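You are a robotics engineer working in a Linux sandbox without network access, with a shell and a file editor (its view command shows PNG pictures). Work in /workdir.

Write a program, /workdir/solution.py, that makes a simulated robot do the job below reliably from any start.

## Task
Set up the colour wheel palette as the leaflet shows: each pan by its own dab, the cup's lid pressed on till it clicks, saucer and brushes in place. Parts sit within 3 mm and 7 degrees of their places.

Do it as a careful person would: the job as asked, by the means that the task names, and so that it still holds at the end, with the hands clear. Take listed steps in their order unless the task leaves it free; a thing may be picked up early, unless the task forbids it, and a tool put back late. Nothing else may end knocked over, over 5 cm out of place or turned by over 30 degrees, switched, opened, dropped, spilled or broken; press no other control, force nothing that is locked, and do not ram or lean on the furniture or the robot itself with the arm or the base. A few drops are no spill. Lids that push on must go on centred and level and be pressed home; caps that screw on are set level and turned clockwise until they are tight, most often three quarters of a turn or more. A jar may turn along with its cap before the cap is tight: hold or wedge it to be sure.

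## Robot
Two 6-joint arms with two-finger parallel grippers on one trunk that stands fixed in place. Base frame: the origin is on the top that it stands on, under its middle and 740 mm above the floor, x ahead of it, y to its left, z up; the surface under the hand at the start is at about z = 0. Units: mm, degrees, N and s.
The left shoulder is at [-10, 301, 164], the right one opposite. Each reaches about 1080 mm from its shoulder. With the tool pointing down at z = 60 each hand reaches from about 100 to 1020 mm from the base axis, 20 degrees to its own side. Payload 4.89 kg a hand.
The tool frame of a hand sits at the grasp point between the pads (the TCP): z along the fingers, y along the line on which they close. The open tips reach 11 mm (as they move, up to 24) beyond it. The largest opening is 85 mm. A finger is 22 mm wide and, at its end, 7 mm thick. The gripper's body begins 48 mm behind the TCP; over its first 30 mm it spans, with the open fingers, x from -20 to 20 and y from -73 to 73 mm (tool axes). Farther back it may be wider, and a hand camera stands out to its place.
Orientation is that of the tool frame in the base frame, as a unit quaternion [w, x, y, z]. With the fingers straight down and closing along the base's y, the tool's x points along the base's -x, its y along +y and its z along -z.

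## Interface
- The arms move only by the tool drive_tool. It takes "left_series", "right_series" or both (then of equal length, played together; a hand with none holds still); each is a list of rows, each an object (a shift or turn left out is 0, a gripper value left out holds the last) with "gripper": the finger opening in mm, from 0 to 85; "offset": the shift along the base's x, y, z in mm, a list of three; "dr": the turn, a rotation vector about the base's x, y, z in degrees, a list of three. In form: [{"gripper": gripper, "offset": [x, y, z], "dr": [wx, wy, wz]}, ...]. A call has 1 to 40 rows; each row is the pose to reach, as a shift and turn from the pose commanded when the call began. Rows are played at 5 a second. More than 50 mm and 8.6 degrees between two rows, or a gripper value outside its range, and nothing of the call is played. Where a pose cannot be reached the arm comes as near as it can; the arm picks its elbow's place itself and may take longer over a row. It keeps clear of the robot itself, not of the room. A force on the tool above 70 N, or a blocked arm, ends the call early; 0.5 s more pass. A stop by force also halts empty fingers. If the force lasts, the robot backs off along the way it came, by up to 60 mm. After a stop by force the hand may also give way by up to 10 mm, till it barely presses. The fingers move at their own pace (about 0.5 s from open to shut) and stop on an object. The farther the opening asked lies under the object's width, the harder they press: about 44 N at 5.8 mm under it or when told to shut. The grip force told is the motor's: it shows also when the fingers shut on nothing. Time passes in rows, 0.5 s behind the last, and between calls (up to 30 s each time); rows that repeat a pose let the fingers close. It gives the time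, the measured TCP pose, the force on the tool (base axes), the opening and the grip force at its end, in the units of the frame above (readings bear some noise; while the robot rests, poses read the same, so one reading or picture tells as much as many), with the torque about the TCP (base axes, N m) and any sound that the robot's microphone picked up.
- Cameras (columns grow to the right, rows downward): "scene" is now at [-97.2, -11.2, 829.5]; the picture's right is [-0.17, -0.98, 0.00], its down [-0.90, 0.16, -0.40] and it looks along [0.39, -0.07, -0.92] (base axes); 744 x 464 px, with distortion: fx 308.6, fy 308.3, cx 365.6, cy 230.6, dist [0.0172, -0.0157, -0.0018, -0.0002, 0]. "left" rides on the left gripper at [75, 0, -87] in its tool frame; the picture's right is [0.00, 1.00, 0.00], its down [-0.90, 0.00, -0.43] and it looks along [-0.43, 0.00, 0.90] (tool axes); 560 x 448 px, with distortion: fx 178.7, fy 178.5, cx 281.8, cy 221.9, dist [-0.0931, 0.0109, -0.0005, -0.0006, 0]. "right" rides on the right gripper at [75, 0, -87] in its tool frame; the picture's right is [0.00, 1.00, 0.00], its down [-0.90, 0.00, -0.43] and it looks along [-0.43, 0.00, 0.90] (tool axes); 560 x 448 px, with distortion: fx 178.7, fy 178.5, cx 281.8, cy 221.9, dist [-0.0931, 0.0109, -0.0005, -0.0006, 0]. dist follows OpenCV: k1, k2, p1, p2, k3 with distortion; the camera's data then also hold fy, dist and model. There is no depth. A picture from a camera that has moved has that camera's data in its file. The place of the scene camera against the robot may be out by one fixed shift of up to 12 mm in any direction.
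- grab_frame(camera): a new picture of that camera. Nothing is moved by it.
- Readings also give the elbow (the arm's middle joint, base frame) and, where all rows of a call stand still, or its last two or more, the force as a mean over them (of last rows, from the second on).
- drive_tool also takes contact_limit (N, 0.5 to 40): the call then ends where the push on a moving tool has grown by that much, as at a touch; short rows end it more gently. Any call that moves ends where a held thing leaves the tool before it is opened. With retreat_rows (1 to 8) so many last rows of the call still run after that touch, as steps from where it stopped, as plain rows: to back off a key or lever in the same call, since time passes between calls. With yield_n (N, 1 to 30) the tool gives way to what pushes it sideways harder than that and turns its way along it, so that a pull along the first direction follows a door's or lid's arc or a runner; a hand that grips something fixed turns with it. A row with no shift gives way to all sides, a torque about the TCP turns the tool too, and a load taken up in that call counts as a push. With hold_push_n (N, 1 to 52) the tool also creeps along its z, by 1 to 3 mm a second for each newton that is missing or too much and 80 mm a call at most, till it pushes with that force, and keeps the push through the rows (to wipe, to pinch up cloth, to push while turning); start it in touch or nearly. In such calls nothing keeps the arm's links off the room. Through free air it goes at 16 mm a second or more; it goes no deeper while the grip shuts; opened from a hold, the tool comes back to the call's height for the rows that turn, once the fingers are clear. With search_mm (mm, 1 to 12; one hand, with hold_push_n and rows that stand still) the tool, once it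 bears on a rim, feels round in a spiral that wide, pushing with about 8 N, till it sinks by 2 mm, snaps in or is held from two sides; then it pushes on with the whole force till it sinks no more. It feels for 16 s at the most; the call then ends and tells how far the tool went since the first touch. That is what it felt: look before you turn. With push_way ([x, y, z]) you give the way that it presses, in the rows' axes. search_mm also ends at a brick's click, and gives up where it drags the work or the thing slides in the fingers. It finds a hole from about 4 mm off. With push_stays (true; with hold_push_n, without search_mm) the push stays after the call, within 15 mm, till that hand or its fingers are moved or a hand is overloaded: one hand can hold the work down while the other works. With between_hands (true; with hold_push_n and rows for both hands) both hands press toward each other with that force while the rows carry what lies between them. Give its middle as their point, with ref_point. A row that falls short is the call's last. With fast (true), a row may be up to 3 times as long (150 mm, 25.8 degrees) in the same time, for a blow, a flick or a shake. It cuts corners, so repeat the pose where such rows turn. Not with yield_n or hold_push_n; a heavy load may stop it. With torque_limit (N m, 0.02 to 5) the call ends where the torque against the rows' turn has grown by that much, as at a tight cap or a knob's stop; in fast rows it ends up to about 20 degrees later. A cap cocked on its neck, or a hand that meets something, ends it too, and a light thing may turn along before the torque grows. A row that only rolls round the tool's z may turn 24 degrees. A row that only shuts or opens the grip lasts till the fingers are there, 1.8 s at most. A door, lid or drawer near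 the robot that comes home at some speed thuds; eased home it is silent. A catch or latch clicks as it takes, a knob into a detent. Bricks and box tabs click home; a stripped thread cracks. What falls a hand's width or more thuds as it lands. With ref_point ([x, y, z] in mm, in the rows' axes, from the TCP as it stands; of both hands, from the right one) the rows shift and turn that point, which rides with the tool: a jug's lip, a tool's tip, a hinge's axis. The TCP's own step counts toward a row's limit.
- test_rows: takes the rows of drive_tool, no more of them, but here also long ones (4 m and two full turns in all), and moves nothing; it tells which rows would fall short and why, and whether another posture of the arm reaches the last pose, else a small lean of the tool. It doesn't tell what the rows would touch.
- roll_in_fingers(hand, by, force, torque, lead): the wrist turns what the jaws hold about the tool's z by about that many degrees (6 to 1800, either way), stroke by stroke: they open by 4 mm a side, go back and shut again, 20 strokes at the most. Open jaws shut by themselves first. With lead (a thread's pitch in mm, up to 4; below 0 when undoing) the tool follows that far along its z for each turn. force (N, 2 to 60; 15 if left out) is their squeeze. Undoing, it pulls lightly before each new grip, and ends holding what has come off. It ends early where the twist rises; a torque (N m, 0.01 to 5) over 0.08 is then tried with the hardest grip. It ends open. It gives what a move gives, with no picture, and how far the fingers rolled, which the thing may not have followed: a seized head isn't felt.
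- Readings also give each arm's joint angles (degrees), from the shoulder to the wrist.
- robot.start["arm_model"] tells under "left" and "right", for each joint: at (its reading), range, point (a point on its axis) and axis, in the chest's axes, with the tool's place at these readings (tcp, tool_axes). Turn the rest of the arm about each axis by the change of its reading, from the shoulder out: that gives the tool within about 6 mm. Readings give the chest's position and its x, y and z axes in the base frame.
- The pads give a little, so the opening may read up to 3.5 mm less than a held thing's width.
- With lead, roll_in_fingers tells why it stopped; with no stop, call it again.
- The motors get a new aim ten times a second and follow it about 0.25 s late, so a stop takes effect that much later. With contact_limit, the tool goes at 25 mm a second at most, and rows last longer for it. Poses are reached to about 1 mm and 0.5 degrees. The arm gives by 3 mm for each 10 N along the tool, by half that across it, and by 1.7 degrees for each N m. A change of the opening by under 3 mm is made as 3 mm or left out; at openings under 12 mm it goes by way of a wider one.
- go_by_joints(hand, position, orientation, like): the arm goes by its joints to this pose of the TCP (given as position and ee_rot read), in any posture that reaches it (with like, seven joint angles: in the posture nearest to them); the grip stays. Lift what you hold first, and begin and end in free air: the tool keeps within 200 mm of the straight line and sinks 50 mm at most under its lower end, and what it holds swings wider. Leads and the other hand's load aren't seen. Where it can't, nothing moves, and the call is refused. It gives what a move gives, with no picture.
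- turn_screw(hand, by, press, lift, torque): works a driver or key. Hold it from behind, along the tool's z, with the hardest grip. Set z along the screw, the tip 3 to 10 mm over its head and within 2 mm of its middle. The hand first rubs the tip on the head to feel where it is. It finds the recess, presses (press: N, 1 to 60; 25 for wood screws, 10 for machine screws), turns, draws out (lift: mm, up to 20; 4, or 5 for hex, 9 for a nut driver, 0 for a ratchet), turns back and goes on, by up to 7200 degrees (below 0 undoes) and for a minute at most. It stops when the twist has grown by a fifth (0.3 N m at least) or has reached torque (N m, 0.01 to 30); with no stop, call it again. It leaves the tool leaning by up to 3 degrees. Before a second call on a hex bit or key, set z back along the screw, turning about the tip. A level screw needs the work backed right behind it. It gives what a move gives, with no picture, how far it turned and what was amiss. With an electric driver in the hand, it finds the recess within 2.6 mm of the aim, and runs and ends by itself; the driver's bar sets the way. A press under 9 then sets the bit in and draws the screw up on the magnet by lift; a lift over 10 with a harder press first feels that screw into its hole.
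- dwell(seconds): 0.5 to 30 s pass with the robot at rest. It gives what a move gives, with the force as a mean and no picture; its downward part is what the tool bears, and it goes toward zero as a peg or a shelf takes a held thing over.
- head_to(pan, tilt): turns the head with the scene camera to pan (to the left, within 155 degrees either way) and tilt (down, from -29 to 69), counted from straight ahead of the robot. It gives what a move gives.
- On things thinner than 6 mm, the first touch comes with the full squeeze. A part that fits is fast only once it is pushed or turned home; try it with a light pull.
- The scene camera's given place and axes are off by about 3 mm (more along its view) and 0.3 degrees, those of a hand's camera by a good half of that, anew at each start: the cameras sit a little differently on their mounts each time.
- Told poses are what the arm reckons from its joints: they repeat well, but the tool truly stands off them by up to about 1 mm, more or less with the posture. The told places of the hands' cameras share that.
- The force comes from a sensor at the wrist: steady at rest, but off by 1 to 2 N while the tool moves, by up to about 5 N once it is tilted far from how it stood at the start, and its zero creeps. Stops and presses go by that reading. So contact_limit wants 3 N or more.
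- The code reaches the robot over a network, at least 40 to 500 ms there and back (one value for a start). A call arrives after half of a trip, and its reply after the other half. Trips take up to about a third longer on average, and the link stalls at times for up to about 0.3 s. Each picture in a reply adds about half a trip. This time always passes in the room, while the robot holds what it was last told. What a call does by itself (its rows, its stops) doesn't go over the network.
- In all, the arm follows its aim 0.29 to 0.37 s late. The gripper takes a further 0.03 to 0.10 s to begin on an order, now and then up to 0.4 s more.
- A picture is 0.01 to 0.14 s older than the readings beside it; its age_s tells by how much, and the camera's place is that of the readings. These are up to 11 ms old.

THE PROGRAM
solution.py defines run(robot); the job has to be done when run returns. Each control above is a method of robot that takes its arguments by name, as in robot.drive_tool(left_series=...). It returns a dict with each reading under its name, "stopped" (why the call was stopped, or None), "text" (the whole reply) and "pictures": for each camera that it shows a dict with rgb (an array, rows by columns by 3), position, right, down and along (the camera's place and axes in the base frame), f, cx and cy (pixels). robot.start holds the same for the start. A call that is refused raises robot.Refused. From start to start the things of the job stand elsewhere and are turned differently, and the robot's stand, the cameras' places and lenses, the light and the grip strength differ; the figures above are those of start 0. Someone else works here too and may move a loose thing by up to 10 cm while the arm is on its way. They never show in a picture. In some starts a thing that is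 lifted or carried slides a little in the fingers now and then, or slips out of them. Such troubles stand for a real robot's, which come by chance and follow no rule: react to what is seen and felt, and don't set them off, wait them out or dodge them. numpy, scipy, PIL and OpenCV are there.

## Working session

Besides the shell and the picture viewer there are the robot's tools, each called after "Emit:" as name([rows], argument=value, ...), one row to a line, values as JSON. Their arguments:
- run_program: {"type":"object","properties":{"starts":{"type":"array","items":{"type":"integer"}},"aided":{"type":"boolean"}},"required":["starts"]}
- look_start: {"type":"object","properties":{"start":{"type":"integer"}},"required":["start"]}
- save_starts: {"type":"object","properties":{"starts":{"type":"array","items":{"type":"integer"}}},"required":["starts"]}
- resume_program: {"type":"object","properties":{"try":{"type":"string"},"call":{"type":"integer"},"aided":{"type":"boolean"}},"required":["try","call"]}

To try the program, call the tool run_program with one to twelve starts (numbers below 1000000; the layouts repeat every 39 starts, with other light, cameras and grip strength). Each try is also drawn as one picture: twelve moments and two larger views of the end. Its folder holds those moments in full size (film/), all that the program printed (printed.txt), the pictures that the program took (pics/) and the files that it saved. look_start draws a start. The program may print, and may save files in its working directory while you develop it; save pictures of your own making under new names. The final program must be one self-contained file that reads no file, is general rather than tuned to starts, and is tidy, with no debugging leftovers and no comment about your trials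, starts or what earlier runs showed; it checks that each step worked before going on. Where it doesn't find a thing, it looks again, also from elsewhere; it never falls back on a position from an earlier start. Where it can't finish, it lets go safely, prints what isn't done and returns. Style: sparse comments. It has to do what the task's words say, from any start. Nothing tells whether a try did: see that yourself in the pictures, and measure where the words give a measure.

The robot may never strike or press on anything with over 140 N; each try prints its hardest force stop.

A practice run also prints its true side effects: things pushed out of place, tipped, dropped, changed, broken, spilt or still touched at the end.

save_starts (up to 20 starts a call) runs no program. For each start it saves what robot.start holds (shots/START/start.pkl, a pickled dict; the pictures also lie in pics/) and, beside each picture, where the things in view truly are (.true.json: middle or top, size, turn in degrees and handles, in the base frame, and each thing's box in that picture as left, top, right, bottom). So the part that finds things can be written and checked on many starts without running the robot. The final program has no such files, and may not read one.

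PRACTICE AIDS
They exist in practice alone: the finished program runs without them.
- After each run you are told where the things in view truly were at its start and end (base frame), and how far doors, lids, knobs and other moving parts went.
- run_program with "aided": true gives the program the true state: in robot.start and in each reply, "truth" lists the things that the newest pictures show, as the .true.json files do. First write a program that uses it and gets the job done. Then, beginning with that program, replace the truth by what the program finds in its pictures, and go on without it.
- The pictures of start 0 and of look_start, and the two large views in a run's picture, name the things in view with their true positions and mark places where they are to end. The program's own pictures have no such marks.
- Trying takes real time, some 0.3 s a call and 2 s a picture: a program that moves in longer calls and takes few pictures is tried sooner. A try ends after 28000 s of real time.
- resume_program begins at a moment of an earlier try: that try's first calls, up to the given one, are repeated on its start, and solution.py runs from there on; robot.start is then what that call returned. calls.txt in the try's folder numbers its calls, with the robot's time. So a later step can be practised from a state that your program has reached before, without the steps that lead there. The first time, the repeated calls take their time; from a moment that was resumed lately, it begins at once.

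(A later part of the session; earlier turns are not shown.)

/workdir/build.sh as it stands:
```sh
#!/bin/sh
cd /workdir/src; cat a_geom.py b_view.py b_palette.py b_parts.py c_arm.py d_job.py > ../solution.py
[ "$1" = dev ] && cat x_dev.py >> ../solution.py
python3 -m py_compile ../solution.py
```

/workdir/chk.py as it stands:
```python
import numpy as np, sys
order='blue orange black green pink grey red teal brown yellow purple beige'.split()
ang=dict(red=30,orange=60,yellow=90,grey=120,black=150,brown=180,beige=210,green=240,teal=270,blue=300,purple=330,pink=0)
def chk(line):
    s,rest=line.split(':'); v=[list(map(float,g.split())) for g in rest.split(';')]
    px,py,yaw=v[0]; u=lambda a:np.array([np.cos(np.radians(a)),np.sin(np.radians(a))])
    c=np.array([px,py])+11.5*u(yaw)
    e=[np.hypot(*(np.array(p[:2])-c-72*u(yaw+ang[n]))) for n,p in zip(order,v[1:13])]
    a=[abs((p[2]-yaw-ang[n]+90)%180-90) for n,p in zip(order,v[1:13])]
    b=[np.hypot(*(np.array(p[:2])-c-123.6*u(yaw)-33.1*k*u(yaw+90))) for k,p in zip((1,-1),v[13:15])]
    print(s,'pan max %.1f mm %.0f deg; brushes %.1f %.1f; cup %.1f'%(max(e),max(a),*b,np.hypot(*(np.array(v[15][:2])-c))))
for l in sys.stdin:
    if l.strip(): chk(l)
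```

```bash
cd /workdir && cp solution.py tmp/solution_v5.py; for s in 7819 7822; do awk 'NF>4' runs/041_start$s/calls.txt | head; awk '{print $4}' runs/041_start$s/calls.txt | sort | uniq -c; done; python3 chk.py <<'E'
7802: 301 -119 -80; 247 -177 -140; 370 -154 -20; 327 -63 70; 235 -106 -20; 315 -201 100; 357 -84 40; 349 -186 -50; 232 -143 10; 290 -59 -80; 373 -117 -169; 278 -198 -110; 256 -75 130; 357 -246; 292 -258; 303 -130
7809: 244 -31 13; 305 -82 134; 276 40 -107; 186 -9 163; 235 -98 74; 325 -12 13; 206 23 -47; 308 20 43; 272 -99 103; 185 -45 13; 238 41 103; 324 -50 164; 203 -78 43; 367 32; 383 -32; 256 -29
7815: 312 -135 -87; 252 -186 -147; 376 -180 -28; 346 -83 -117; 249 -113 153; 316 -218 92; 373 -108 33; 352 -207 123; 241 -150 3; 309 -75 92; 384 -144 -177; 279 -211 63; 273 -86 -57; 351 -269; 285 -271; 312 -147
7818: 255 5 -6; 296 -63 114; 309 61 -126; 209 46 -36; 224 -54 54; 339 -4 -6; 238 70 114; 332 32 -156; 260 -68 -96; 196 12 -7; 275 75 84; 325 -39 -36; 201 -25 -156; 394 23; 387 -43; 267 4
7819: 232 -28 4; 284 -87 -56; 276 37 -117; 179 5 154; 213 -92 64; 316 -22 -176; 203 33 -56; 303 13 34; 249 -99 94; 172 -32 -176; 239 45 94; 309 -60 154; 185 -67 34; 365 14; 369 -52; 244 -27
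7824: 273 8 -5; 316 -57 -64; 327 67 55; 227 48 145; 244 -52 55; 357 1 175; 255 72 115; 350 38 26; 279 -65 -95; 214 14 175; 291 79 -95; 344 -33 -35; 220 -24 -155; 411 31; 406 -36; 286 8
7828: 253 -39 -9; 290 -107 -69; 309 16 -129; 208 5 -39; 220 -97 51; 336 -52 -9; 239 27 111; 332 -14 21; 254 -112 -99; 193 -30 172; 275 31 81; 321 -85 141; 197 -67 -159; 392 -26; 382 -92; 264 -40
7831: 302 -16 -90; 240 -64 30; 364 -64 -30; 339 34 60; 240 7 150; 302 -100 -90; 364 8 30; 338 -90 -60; 230 -28 180; 303 44 -90; 374 -28 0; 267 -90 60; 266 34 120; 336 -152; 269 -152; 302 -28
7832: 303 -72 -91; 240 -119 28; 365 -121 -31; 341 -22 59; 241 -46 -31; 301 -156 -92; 366 -49 30; 337 -146 119; 231 -83 -1; 304 -12 89; 374 -85 -1; 266 -145 59; 268 -21 118; 334 -208; 267 -207; 302 -85
7833: 322 -136 -87; 263 -186 -148; 387 -181 -28; 356 -84 63; 259 -115 153; 326 -220 -87; 383 -109 33; 361 -208 123; 251 -150 2; 320 -76 91; 395 -144 2; 290 -211 63; 284 -86 123; 362 -269; 296 -273; 322 -147
7836: 302 -20 -90; 240 -68 30; 364 -67 150; 338 31 -120; 240 5 -30; 302 -103 -90; 364 4 -150; 338 -94 -60; 229 -31 180; 301 41 90; 374 -32 0; 266 -93 60; 266 31 -60; 335 -155; 269 -155; 303 -32
E
```

```text
    365 drive_tool
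    142 grab_frame
    185 test_rows
    612 drive_tool
    348 grab_frame
    397 test_rows
7802 pan max 1.2 mm 1 deg; brushes 0.3 0.2; cup 0.3
7809 pan max 1.7 mm 1 deg; brushes 1.2 0.9; cup 1.0
7815 pan max 1.4 mm 1 deg; brushes 1.4 1.2; cup 0.8
7818 pan max 1.4 mm 1 deg; brushes 1.4 1.5; cup 0.6
7819 pan max 1.5 mm 1 deg; brushes 0.7 0.4; cup 0.6
7824 pan max 1.7 mm 1 deg; brushes 1.9 1.5; cup 1.8
7828 pan max 1.3 mm 1 deg; brushes 1.5 1.1; cup 0.9
7831 pan max 1.5 mm 0 deg; brushes 1.3 0.9; cup 0.5
7832 pan max 1.1 mm 1 deg; brushes 0.4 0.7; cup 1.7
7833 pan max 1.3 mm 2 deg; brushes 0.2 0.4; cup 0.8
7836 pan max 1.1 mm 0 deg; brushes 0.1 0.1; cup 1.1
```

View /workdir/runs/041_start7822/film.png

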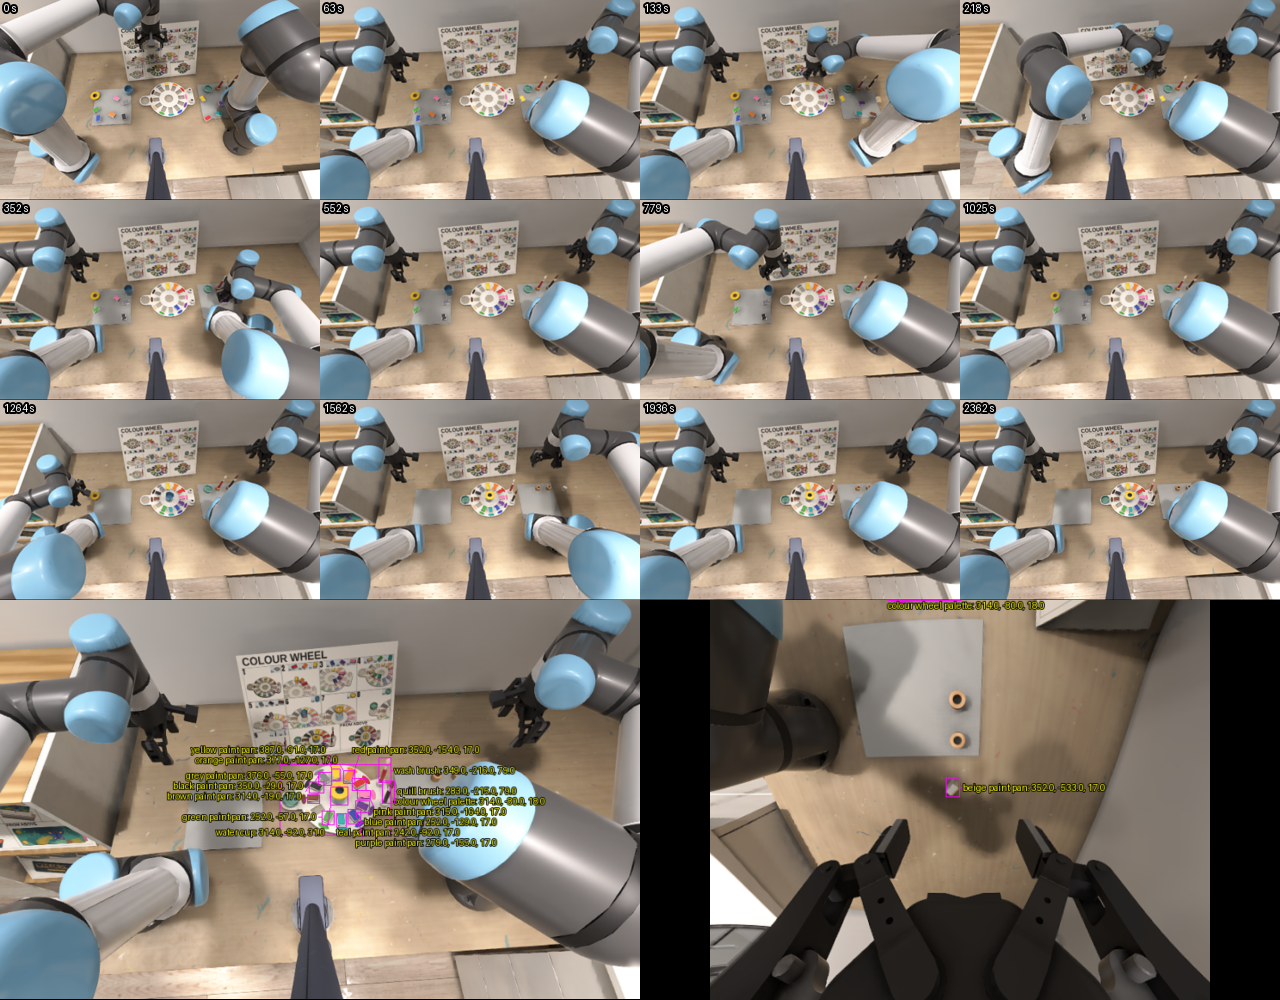

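```bash
cd /workdir && cat > story.py <<'E'
import sys,glob,os,json,cv2,numpy as np
d=sys.argv[1]; a,b=int(sys.argv[2]),int(sys.argv[3]); cols=int(sys.argv[4]) if len(sys.argv)>4 else 8
fs=sorted([os.path.basename(f)[:-4] for f in glob.glob(d+'/pics/*.png')],key=lambda f:int(f.split('_')[0]))[3:]
calls=[l.split() for l in open(d+'/calls.txt')]; g=[c for c in calls if c[3]=='grab_frame']
w=1400//cols; ims=[]
for k,(f,c) in enumerate(zip(fs,g)):
    if a<=int(c[0])<=b:
        im=cv2.resize(cv2.imread(f'{d}/pics/{f}.png')[60:330,130:430],(w,w*9//10),interpolation=cv2.INTER_AREA)
        cv2.putText(im,f'{c[0]}{f.split("_")[1][0]} p{f.split("_")[0]}',(2,14),0,.5,(0,0,255),2); ims.append(im)
while len(ims)%cols: ims.append(ims[0]*0)
cv2.imwrite('tmp/m.png',np.vstack([np.hstack(ims[i:i+cols]) for i in range(0,len(ims),cols)]))
E
python3 story.py runs/041_start7819 0 700 14
```

```text
(no output)
```

View /workdir/tmp/m.png

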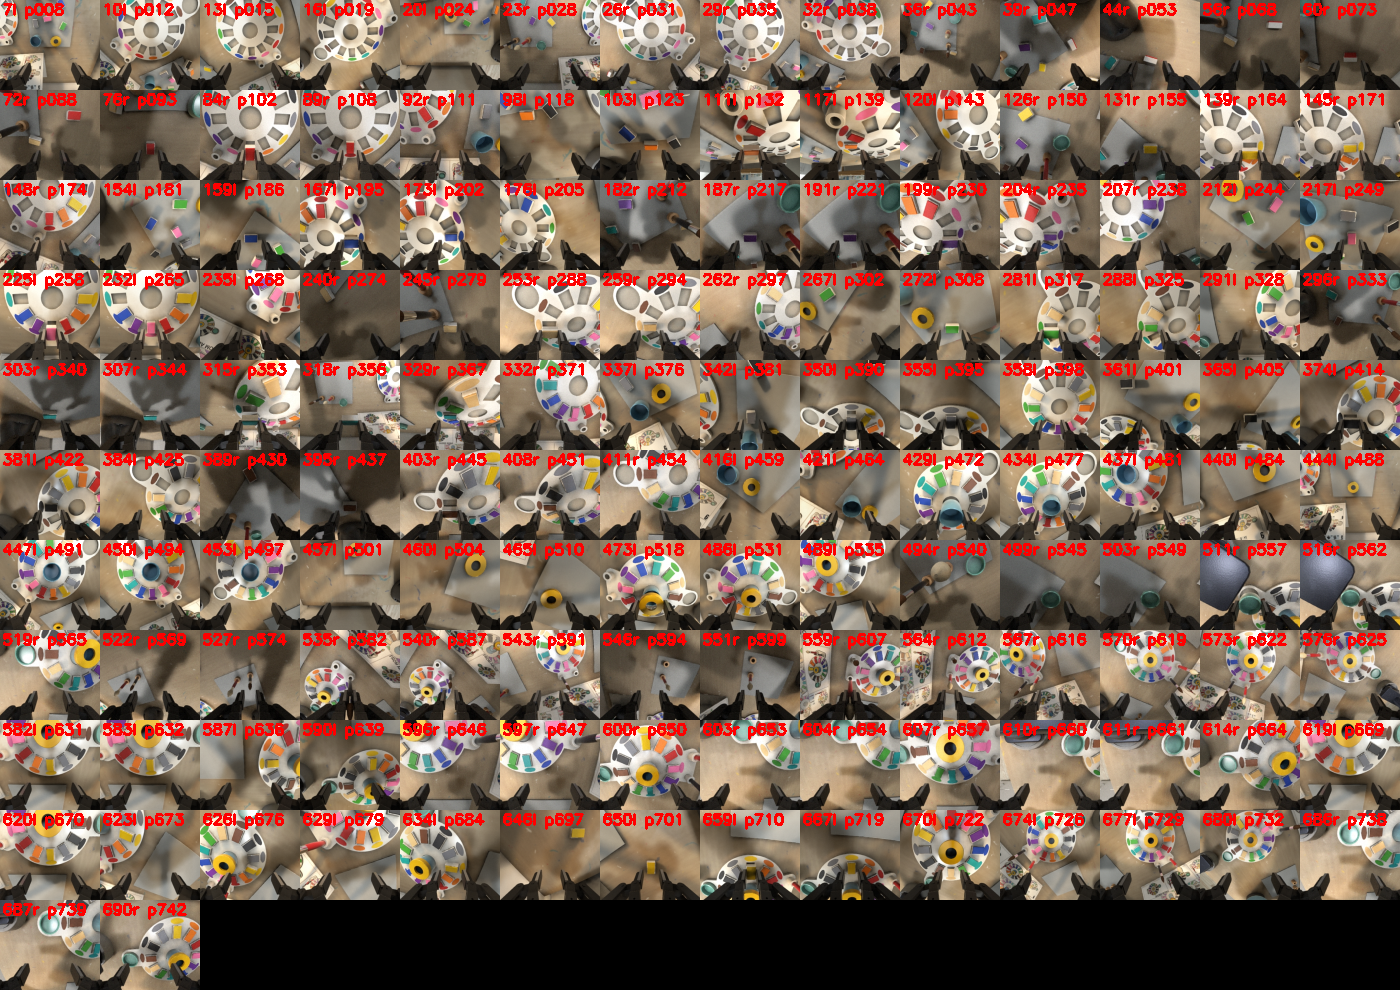

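```bash
cd /workdir && sed -n '619,672p' runs/041_start7819/calls.txt | awk '{printf "%s:%.1f:%s ",$1,$2-p,substr($4,1,1); p=$2}'; cat > solution.py <<'E'
def run(robot):
    print(robot.start['text'][:900])
E
```

```text
619:766.8:g 620:0.1:g 621:0.2:t 622:2.6:d 623:0.1:g 624:0.2:t 625:1.5:d 626:0.1:g 627:0.8:t 628:2.6:d 629:0.1:g 630:2.2:d 631:0.1:t 632:2.6:d 633:0.1:t 634:0.1:g 635:0.9:d 636:1.5:d 637:1.4:d 638:1.3:d 639:0.2:t 640:4.6:d 641:4.3:d 642:1.2:d 643:1.8:d 644:0.2:t 645:2.3:d 646:0.0:g 647:0.3:t 648:3.2:d 649:0.1:t 650:0.1:g 651:1.0:d 652:0.8:d 653:1.5:d 654:1.4:d 655:1.3:d 656:0.1:t 657:4.5:d 658:0.0:t 659:0.1:g 660:1.2:d 661:0.8:d 662:1.9:d 663:1.3:d 664:17.8:d 665:1.7:d 666:1.8:d 667:0.0:g 668:0.2:t 669:3.6:d 670:0.1:g 671:0.3:t 672:5.0:d 
```

Emit:
resume_program(try="runs/041_start7819", call=629, aided=true)

```text
start 7819: the program ran to its end; ended at 775 s after 0 calls; force stops 1, the hardest at 70 N; side effects: none; picture: runs/042_start7819/film.png
truly, at the start (base frame, mm): colour wheel palette middle [233.0, -28.0, 18.0], turned 4.0 degrees; blue paint pan middle [211.0, 273.0, 14.0], turned 33.0 degrees; orange paint pan middle [171.0, 225.0, 11.0], turned -96.0 degrees; black paint pan middle [175.0, 167.0, 13.0], turned -145.0 degrees; green paint pan middle [299.0, 286.0, 14.0], turned 155.0 degrees; pink paint pan middle [269.0, 216.0, 14.0], turned -80.0 degrees; grey paint pan middle [287.0, 162.0, 14.0], turned 4.0 degrees; red paint pan middle [166.0, -279.0, 11.0], turned 86.0 degrees; teal paint pan middle [197.0, -382.0, 14.0], turned -24.0 degrees; brown paint pan middle [220.0, -471.0, 14.0], turned 66.0 degrees; yellow paint pan middle [283.0, -270.0, 14.0], turned 44.0 degrees; purple paint pan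 middle [278.0, -353.0, 14.0], turned 147.0 degrees; beige paint pan middle [388.0, -487.0, 11.0], turned -19.0 degrees; wash brush middle [362.0, -382.0, 76.0], turned -90.0 degrees; quill brush middle [362.0, -444.0, 76.0], turned -90.0 degrees; water cup middle [362.0, 162.0, 28.0], turned -90.0 degrees
truly, at the end (base frame, mm): colour wheel palette middle [233.0, -28.0, 18.0], turned 4.0 degrees; blue paint pan middle [285.0, -87.0, 17.0], turned -55.0 degrees; orange paint pan middle [276.0, 37.0, 17.0], turned -116.0 degrees; black paint pan middle [180.0, 5.0, 17.0], turned 154.0 degrees; green paint pan middle [213.0, -92.0, 17.0], turned 64.0 degrees; pink paint pan middle [317.0, -22.0, 17.0], turned -176.0 degrees; grey paint pan middle [205.0, 33.0, 17.0], turned -56.0 degrees; red paint pan middle [304.0, 14.0, 17.0], turned 34.0 degrees; teal paint pan middle [250.0, -99.0, 17.0], turned 95.0 degrees; brown paint pan middle [173.0, -32.0, 17.0], turned -176.0 degrees; yellow paint pan middle [240.0, 44.0, 20.0], turned 94.0 degrees; purple paint pan middle [310.0, -59.0, 17.0], turned 154.0 degrees; beige paint pan middle [185.0, -67.0, 17.0], turned 34.0 degrees; wash brush middle [365.0, 15.0, 79.0], turned -85.0 degrees; quill brush middle [370.0, -51.0, 79.0], turned -26.0 degrees; water cup middle [245.0, -27.0, 31.0], turned -85.0 degrees
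taken
```

Emit:
resume_program(try="runs/041_start7819", call=332, aided=true)

```text
start 7819: the program ran to its end; ended at 418 s after 0 calls; force stops 0; side effects: none; picture: runs/043_start7819/film.png
truly, at the start (base frame, mm): colour wheel palette middle [233.0, -28.0, 18.0], turned 4.0 degrees; blue paint pan middle [211.0, 273.0, 14.0], turned 33.0 degrees; orange paint pan middle [171.0, 225.0, 11.0], turned -96.0 degrees; black paint pan middle [175.0, 167.0, 13.0], turned -145.0 degrees; green paint pan middle [299.0, 286.0, 14.0], turned 155.0 degrees; pink paint pan middle [269.0, 216.0, 14.0], turned -80.0 degrees; grey paint pan middle [287.0, 162.0, 14.0], turned 4.0 degrees; red paint pan middle [166.0, -279.0, 11.0], turned 86.0 degrees; teal paint pan middle [197.0, -382.0, 14.0], turned -24.0 degrees; brown paint pan middle [220.0, -471.0, 14.0], turned 66.0 degrees; yellow paint pan middle [283.0, -270.0, 14.0], turned 44.0 degrees; purple paint pan middle [278.0, -353.0, 14.0], turned 147.0 degrees; beige paint pan middle [388.0, -487.0, 11.0], turned -19.0 degrees; wash brush middle [362.0, -382.0, 76.0], turned -90.0 degrees; quill brush middle [362.0, -444.0, 76.0], turned -90.0 degrees; water cup middle [362.0, 162.0, 28.0], turned -90.0 degrees
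truly, at the end (base frame, mm): colour wheel palette middle [233.0, -28.0, 18.0], turned 4.0 degrees; blue paint pan middle [285.0, -87.0, 17.0], turned -56.0 degrees; orange paint pan middle [277.0, 38.0, 17.0], turned -117.0 degrees; black paint pan middle [175.0, 167.0, 13.0], turned -145.0 degrees; green paint pan middle [213.0, -92.0, 17.0], turned 64.0 degrees; pink paint pan middle [317.0, -21.0, 17.0], turned -176.0 degrees; grey paint pan middle [287.0, 162.0, 14.0], turned 4.0 degrees; red paint pan middle [305.0, 14.0, 17.0], turned 34.0 degrees; teal paint pan middle [250.0, -99.0, 17.0], turned 94.0 degrees; brown paint pan middle [220.0, -471.0, 14.0], turned 66.0 degrees; yellow paint pan middle [240.0, 45.0, 17.0], turned 94.0 degrees; purple paint pan middle [310.0, -59.0, 17.0], turned 154.0 degrees; beige paint pan middle [186.0, -67.0, 17.0], turned 34.0 degrees; wash brush middle [362.0, -382.0, 76.0], turned -90.0 degrees; quill brush middle [362.0, -444.0, 76.0], turned -90.0 degrees; water cup middle [362.0, 162.0, 28.0], turned -90.0 degrees
taken
```

```bash
cd /workdir && sed -n '131,148p;303,358p' runs/041_start7819/calls.txt | awk '{printf "%s:%.1f:%s ",$1,$2-p,substr($4,1,1); p=$2}'
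```

```text
131:188.7:g 132:1.0:d 133:1.5:d 134:1.4:d 135:1.3:d 136:0.1:t 137:2.8:d 138:0.1:t 139:0.1:g 140:1.1:d 141:2.3:d 142:1.8:d 143:1.1:d 144:1.7:d 145:0.1:g 146:0.1:t 147:1.9:d 148:0.1:g 303:176.7:g 304:0.3:t 305:0.9:d 306:0.0:t 307:0.1:g 308:1.0:d 309:1.4:d 310:1.7:d 311:1.3:d 312:0.0:t 313:4.5:d 314:0.1:t 315:0.0:g 316:0.2:t 317:2.7:d 318:0.0:g 319:0.2:t 320:2.7:d 321:0.1:t 322:1.0:d 323:0.9:d 324:1.9:d 325:1.4:d 326:6.4:d 327:1.3:d 328:1.7:d 329:0.1:g 330:0.1:t 331:1.9:d 332:0.1:g 333:0.2:t 334:3.5:d 335:0.1:t 336:4.2:d 337:0.1:g 338:1.7:d 339:0.1:t 340:2.0:d 341:0.1:t 342:0.1:g 343:0.9:d 344:1.5:d 345:1.5:d 346:1.2:d 347:0.1:t 348:2.6:d 349:0.1:t 350:0.1:g 351:1.1:d 352:2.6:d 353:1.3:d 354:1.0:d 355:0.1:g 356:0.1:t 357:1.9:d 358:0.1:g 
```

Emit:
resume_program(try="runs/041_start7819", call=411, aided=true)

```text
start 7819: the program ran to its end; ended at 517 s after 0 calls; force stops 1, the hardest at 70 N; side effects: none; picture: runs/044_start7819/film.png
truly, at the start (base frame, mm): colour wheel palette middle [233.0, -28.0, 18.0], turned 4.0 degrees; blue paint pan middle [211.0, 273.0, 14.0], turned 33.0 degrees; orange paint pan middle [171.0, 225.0, 11.0], turned -96.0 degrees; black paint pan middle [175.0, 167.0, 13.0], turned -145.0 degrees; green paint pan middle [299.0, 286.0, 14.0], turned 155.0 degrees; pink paint pan middle [269.0, 216.0, 14.0], turned -80.0 degrees; grey paint pan middle [287.0, 162.0, 14.0], turned 4.0 degrees; red paint pan middle [166.0, -279.0, 11.0], turned 86.0 degrees; teal paint pan middle [197.0, -382.0, 14.0], turned -24.0 degrees; brown paint pan middle [220.0, -471.0, 14.0], turned 66.0 degrees; yellow paint pan middle [283.0, -270.0, 14.0], turned 44.0 degrees; purple paint pan middle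 [278.0, -353.0, 14.0], turned 147.0 degrees; beige paint pan middle [388.0, -487.0, 11.0], turned -19.0 degrees; wash brush middle [362.0, -382.0, 76.0], turned -90.0 degrees; quill brush middle [362.0, -444.0, 76.0], turned -90.0 degrees; water cup middle [362.0, 162.0, 28.0], turned -90.0 degrees
truly, at the end (base frame, mm): colour wheel palette middle [233.0, -28.0, 18.0], turned 4.0 degrees; blue paint pan middle [285.0, -87.0, 17.0], turned -55.0 degrees; orange paint pan middle [276.0, 37.0, 17.0], turned -116.0 degrees; black paint pan middle [180.0, 5.0, 17.0], turned 154.0 degrees; green paint pan middle [213.0, -92.0, 17.0], turned 64.0 degrees; pink paint pan middle [317.0, -22.0, 17.0], turned -176.0 degrees; grey paint pan middle [205.0, 33.0, 17.0], turned -56.0 degrees; red paint pan middle [304.0, 14.0, 17.0], turned 34.0 degrees; teal paint pan middle [250.0, -99.0, 17.0], turned 95.0 degrees; brown paint pan middle [173.0, -32.0, 17.0], turned -176.0 degrees; yellow paint pan middle [240.0, 44.0, 20.0], turned 94.0 degrees; purple paint pan middle [310.0, -59.0, 17.0], turned 154.0 degrees; beige paint pan middle [185.0, -67.0, 17.0], turned 34.0 degrees; wash brush middle [362.0, -382.0, 76.0], turned -90.0 degrees; water cup middle [362.0, 162.0, 28.0], turned -90.0 degrees; glazed saucer middle [390.0, -320.0, 15.0], turned 83.0 degrees
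taken
```

```bash
cd /workdir && sed -n '358,570p' runs/041_start7819/calls.txt | awk '$4=="drive_tool"{printf "%s:%.1f ",$1,$2-p} $4=="grab_frame"{printf "G "} {p=$2}'; python3 story.py runs/041_start7819 337 411 6
```

```text
G 360:1.9 G 363:1.7 G 366:1.0 367:0.9 368:1.4 369:1.5 370:1.2 372:2.9 G 375:1.2 376:2.0 377:1.2 378:7.0 379:1.3 380:1.7 G 383:2.7 G 386:4.8 388:4.8 G 390:1.4 392:5.6 393:3.7 G 396:1.0 397:1.5 398:1.4 399:1.3 401:5.3 G 404:1.2 405:2.6 406:1.3 407:1.7 G 410:1.4 G 413:2.7 415:2.2 G 417:1.5 419:1.5 G 422:0.9 423:2.0 424:1.4 425:1.3 427:2.8 G 430:1.1 431:2.7 432:1.2 433:2.3 G 436:2.7 G 439:1.9 G 441:2.4 443:1.5 G 446:2.7 G 449:3.5 G 452:3.3 G 455:5.0 456:2.3 G 459:1.6 G 461:1.4 463:1.5 G 466:1.0 467:1.4 468:1.3 469:1.2 471:2.5 G 474:1.1 475:0.8 476:3.0 477:1.2 478:1.8 479:0.8 480:1.3 481:3.1 482:3.8 483:0.8 484:1.7 485:1.2 G 488:1.9 G 491:2.4 493:3.2 G 495:1.5 497:3.7 G 501:0.8 G 504:1.0 505:1.4 506:1.5 507:1.2 509:3.5 G 512:1.2 513:2.7 514:1.3 515:1.7 G 518:1.8 G 521:4.0 G 523:1.4 525:1.2 G 528:0.9 529:3.8 530:1.3 531:1.6 533:5.9 G 536:1.2 537:5.5 538:1.1 539:4.0 G 542:4.3 G 545:4.0 G 547:1.4 549:1.3 G 552:1.0 553:3.7 554:1.3 555:1.6 557:4.5 G 560:1.2 561:5.6 562:1.2 563:4.1 G 566:4.2 G 569:2.0 G 
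```

View /workdir/tmp/m.png

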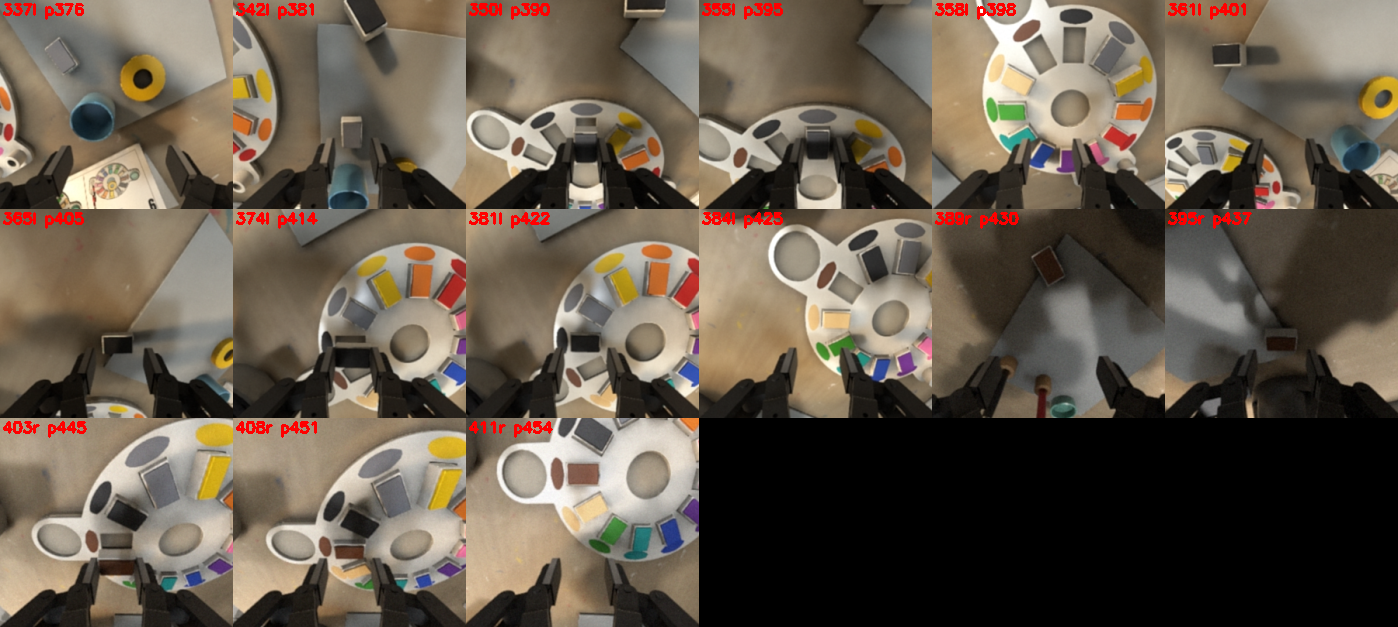

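Emit:
resume_program(try="runs/041_start7819", call=353, aided=true)

```text
start 7819: the program ran to its end; ended at 443 s after 0 calls; force stops 0; side effects: wheel yellow is still touched; picture: runs/045_start7819/film.png
truly, at the start (base frame, mm): colour wheel palette middle [233.0, -28.0, 18.0], turned 4.0 degrees; blue paint pan middle [211.0, 273.0, 14.0], turned 33.0 degrees; orange paint pan middle [171.0, 225.0, 11.0], turned -96.0 degrees; black paint pan middle [175.0, 167.0, 13.0], turned -145.0 degrees; green paint pan middle [299.0, 286.0, 14.0], turned 155.0 degrees; pink paint pan middle [269.0, 216.0, 14.0], turned -80.0 degrees; grey paint pan middle [287.0, 162.0, 14.0], turned 4.0 degrees; red paint pan middle [166.0, -279.0, 11.0], turned 86.0 degrees; teal paint pan middle [197.0, -382.0, 14.0], turned -24.0 degrees; brown paint pan middle [220.0, -471.0, 14.0], turned 66.0 degrees; yellow paint pan middle [283.0, -270.0, 14.0], turned 44.0 degrees; purple paint pan middle [278.0, -353.0, 14.0], turned 147.0 degrees; beige paint pan middle [388.0, -487.0, 11.0], turned -19.0 degrees; wash brush middle [362.0, -382.0, 76.0], turned -90.0 degrees; quill brush middle [362.0, -444.0, 76.0], turned -90.0 degrees; water cup middle [362.0, 162.0, 28.0], turned -90.0 degrees
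truly, at the end (base frame, mm): colour wheel palette middle [233.0, -28.0, 18.0], turned 4.0 degrees; blue paint pan middle [285.0, -87.0, 17.0], turned -56.0 degrees; black paint pan middle [175.0, 167.0, 13.0], turned -145.0 degrees; green paint pan middle [213.0, -92.0, 17.0], turned 64.0 degrees; pink paint pan middle [317.0, -21.0, 17.0], turned -176.0 degrees; grey paint pan middle [205.0, 33.0, 17.0], turned -56.0 degrees; teal paint pan middle [250.0, -99.0, 17.0], turned 94.0 degrees; brown paint pan middle [220.0, -471.0, 14.0], turned 66.0 degrees; purple paint pan middle [310.0, -59.0, 17.0], turned 154.0 degrees; beige paint pan middle [186.0, -67.0, 17.0], turned 34.0 degrees; wash brush middle [362.0, -382.0, 76.0], turned -90.0 degrees; quill brush middle [362.0, -444.0, 76.0], turned -90.0 degrees; water cup middle [362.0, 162.0, 28.0], turned -90.0 degrees; glazed saucer middle [390.0, -320.0, 15.0], turned 83.0 degrees; splash lid middle [352.0, 232.0, 12.0], turned 50.0 degrees; pan board middle [292.0, 230.0, 3.0], turned -90.0 degrees
time_s: 443.0
left_position: [205.1, 33.0, 39.9]
left_ee_rot: [0.009, 0.472, 0.882, -0.006]
left_contact_force: [-2.7, -0.3, 1.6]
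left_mean force: [-1.96, -0.29, 1.35]
left_wrist_torque: [-0.01, -0.05, 0.03]
left_opening: 28.9
left_finger_force: 0.0
left_joint angles: [50.4, 5.7, 0.0, 136.0, 143.0, 89.8, -5.9]
left_elbow: [81.1, 383.0, 587.0]
right_position: [370.5, -429.1, 220.2]
right_ee_rot: [-0.002, 0.707, 0.708, 0.0]
right_contact_force: [-0.1, 0.6, -0.5]
right_mean force: [-0.34, 0.47, -0.37]
right_wrist_torque: [-0.06, 0.02, -0.04]
right_opening: 85.1
right_finger_force: 0.0
right_joint angles: [-27.3, -28.7, 0.0, 129.6, 100.7, 89.8, 62.6]
right_elbow: [-117.9, -320.0, 537.0]
left joints allow a turn about the tool's z of: [170.0, -180.0]
chest position: [0.2, -0.1, 164.1]
chest axes: [[1.0, 0.0, 0.0], [0.0, 1.0, 0.0], [0.0, 0.0, 1.0]]
head pan, tilt: [-6.7, 67.1]
```

Emit:
resume_program(try="runs/041_start7819", call=354, aided=true)

```text
start 7819: the program ran to its end; ended at 444 s after 0 calls; force stops 1, the hardest at 70 N; side effects: none; picture: runs/046_start7819/film.png
truly, at the start (base frame, mm): colour wheel palette middle [233.0, -28.0, 18.0], turned 4.0 degrees; blue paint pan middle [211.0, 273.0, 14.0], turned 33.0 degrees; orange paint pan middle [171.0, 225.0, 11.0], turned -96.0 degrees; black paint pan middle [175.0, 167.0, 13.0], turned -145.0 degrees; green paint pan middle [299.0, 286.0, 14.0], turned 155.0 degrees; pink paint pan middle [269.0, 216.0, 14.0], turned -80.0 degrees; grey paint pan middle [287.0, 162.0, 14.0], turned 4.0 degrees; red paint pan middle [166.0, -279.0, 11.0], turned 86.0 degrees; teal paint pan middle [197.0, -382.0, 14.0], turned -24.0 degrees; brown paint pan middle [220.0, -471.0, 14.0], turned 66.0 degrees; yellow paint pan middle [283.0, -270.0, 14.0], turned 44.0 degrees; purple paint pan middle [278.0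, -353.0, 14.0], turned 147.0 degrees; beige paint pan middle [388.0, -487.0, 11.0], turned -19.0 degrees; wash brush middle [362.0, -382.0, 76.0], turned -90.0 degrees; quill brush middle [362.0, -444.0, 76.0], turned -90.0 degrees; water cup middle [362.0, 162.0, 28.0], turned -90.0 degrees
truly, at the end (base frame, mm): colour wheel palette middle [233.0, -28.0, 18.0], turned 4.0 degrees; blue paint pan middle [285.0, -87.0, 17.0], turned -56.0 degrees; orange paint pan middle [277.0, 38.0, 17.0], turned -117.0 degrees; black paint pan middle [175.0, 167.0, 13.0], turned -145.0 degrees; green paint pan middle [213.0, -92.0, 17.0], turned 64.0 degrees; pink paint pan middle [317.0, -21.0, 17.0], turned -176.0 degrees; grey paint pan middle [205.0, 33.0, 17.0], turned -56.0 degrees; teal paint pan middle [250.0, -99.0, 17.0], turned 94.0 degrees; brown paint pan middle [220.0, -471.0, 14.0], turned 66.0 degrees; yellow paint pan middle [241.0, 45.0, 17.0], turned 94.0 degrees; purple paint pan middle [310.0, -59.0, 17.0], turned 154.0 degrees; beige paint pan middle [186.0, -67.0, 17.0], turned 34.0 degrees; wash brush middle [362.0, -382.0, 76.0], turned -90.0 degrees; quill brush middle [362.0, -444.0, 76.0], turned -90.0 degrees; water cup middle [362.0, 162.0, 28.0], turned -90.0 degrees; glazed saucer middle [390.0, -320.0, 15.0], turned 83.0 degrees
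time_s: 444.0
left_position: [206.3, 33.1, 43.3]
left_ee_rot: [0.01, 0.472, 0.882, -0.005]
left_contact_force: [0.1, 0.1, 0.4]
left_wrist_torque: [-0.01, 0.07, 0.02]
left_opening: 29.3
left_finger_force: 0.1
left_joint angles: [50.3, 5.2, 0.0, 135.7, 142.3, 89.8, -6.0]
left_elbow: [79.1, 386.0, 587.0]
right_position: [370.8, -429.1, 220.2]
right_ee_rot: [-0.002, 0.706, 0.708, 0.001]
right_contact_force: [0.1, 0.4, -0.4]
right_wrist_torque: [-0.03, 0.05, -0.02]
right_opening: 85.1
right_finger_force: 0.0
right_joint angles: [-27.3, -28.7, 0.0, 129.6, 100.8, 89.8, 62.6]
right_elbow: [-118.0, -320.1, 537.0]
left joints allow a turn about the tool's z of: [170.0, -180.0]
chest position: [0.2, -0.1, 164.1]
chest axes: [[1.0, 0.0, 0.0], [0.0, 1.0, 0.0], [0.0, 0.0, 1.0]]
head pan, tilt: [-6.7, 67.1]
stops so far: 1, the hardest at 70 N
stopped in row 2 (left hand): the force on the tool passed
```

```bash
cd /workdir && ./build.sh && md5sum solution.py && python3 story.py runs/041_start7818 400 720 12
```

```text
f09e9ba2bb8d5f721b00bde3c932af8d  solution.py
```

View /workdir/tmp/m.png

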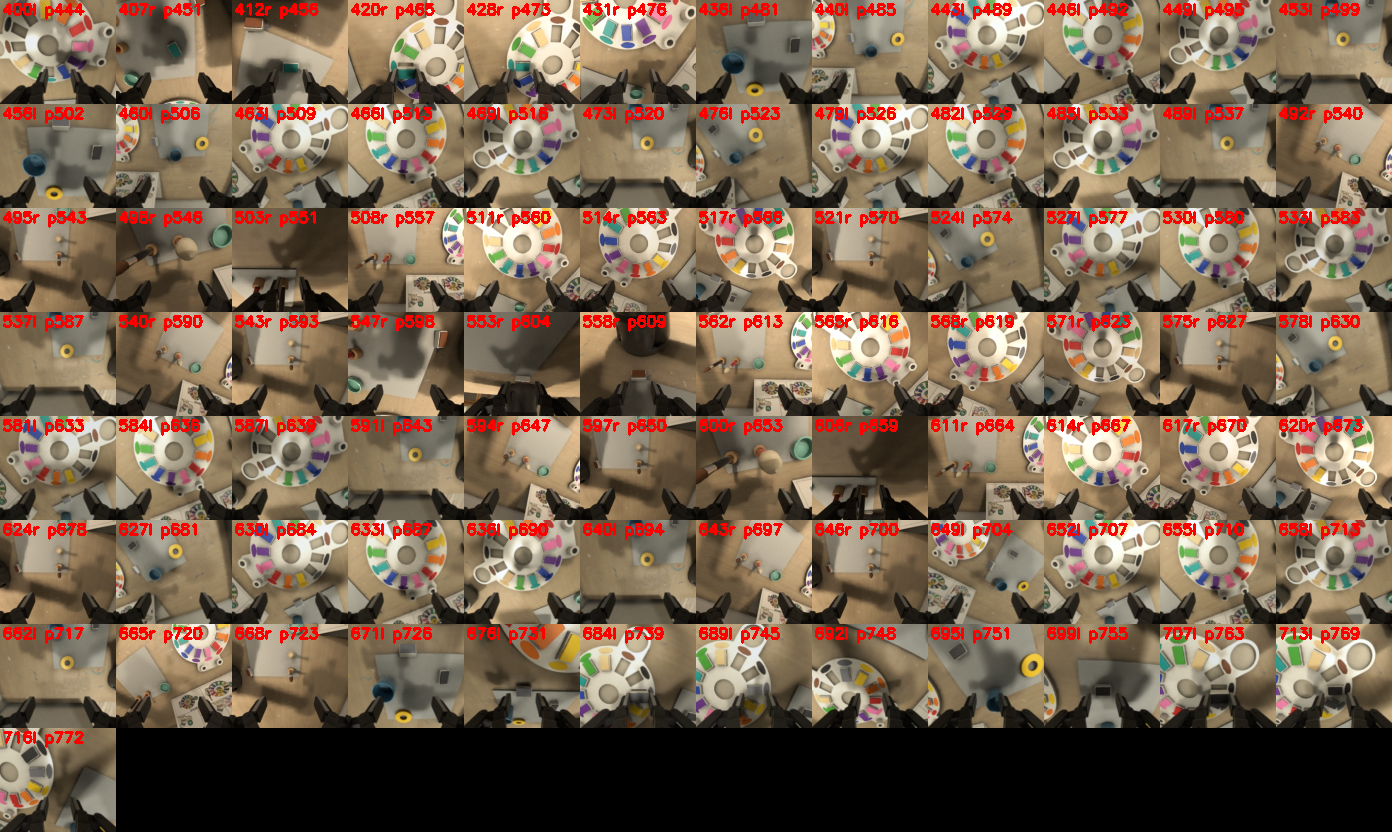

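```bash
cd /workdir && md5sum solution.py && wc -l solution.py src/*.py && cat build.sh && ls runs | tail -20
```

```text
f09e9ba2bb8d5f721b00bde3c932af8d  solution.py
  1719 solution.py
   153 src/a_geom.py
    77 src/b_palette.py
   478 src/b_parts.py
   157 src/b_view.py
   206 src/c_arm.py
   648 src/d_job.py
    82 src/x_collect.py
   102 src/x_dev.py
    45 src/x_drop.py
  3667 total
#!/bin/sh
cd /workdir/src; cat a_geom.py b_view.py b_palette.py b_parts.py c_arm.py d_job.py > ../solution.py
[ "$1" = dev ] && cat x_dev.py >> ../solution.py
python3 -m py_compile ../solution.py
039_start3923
039_start3925
040_start3902
041_start7802
041_start7809
041_start7815
041_start7818
041_start7819
041_start7822
041_start7824
041_start7828
041_start7831
041_start7832
041_start7833
041_start7836
042_start7819
043_start7819
044_start7819
045_start7819
046_start7819
```

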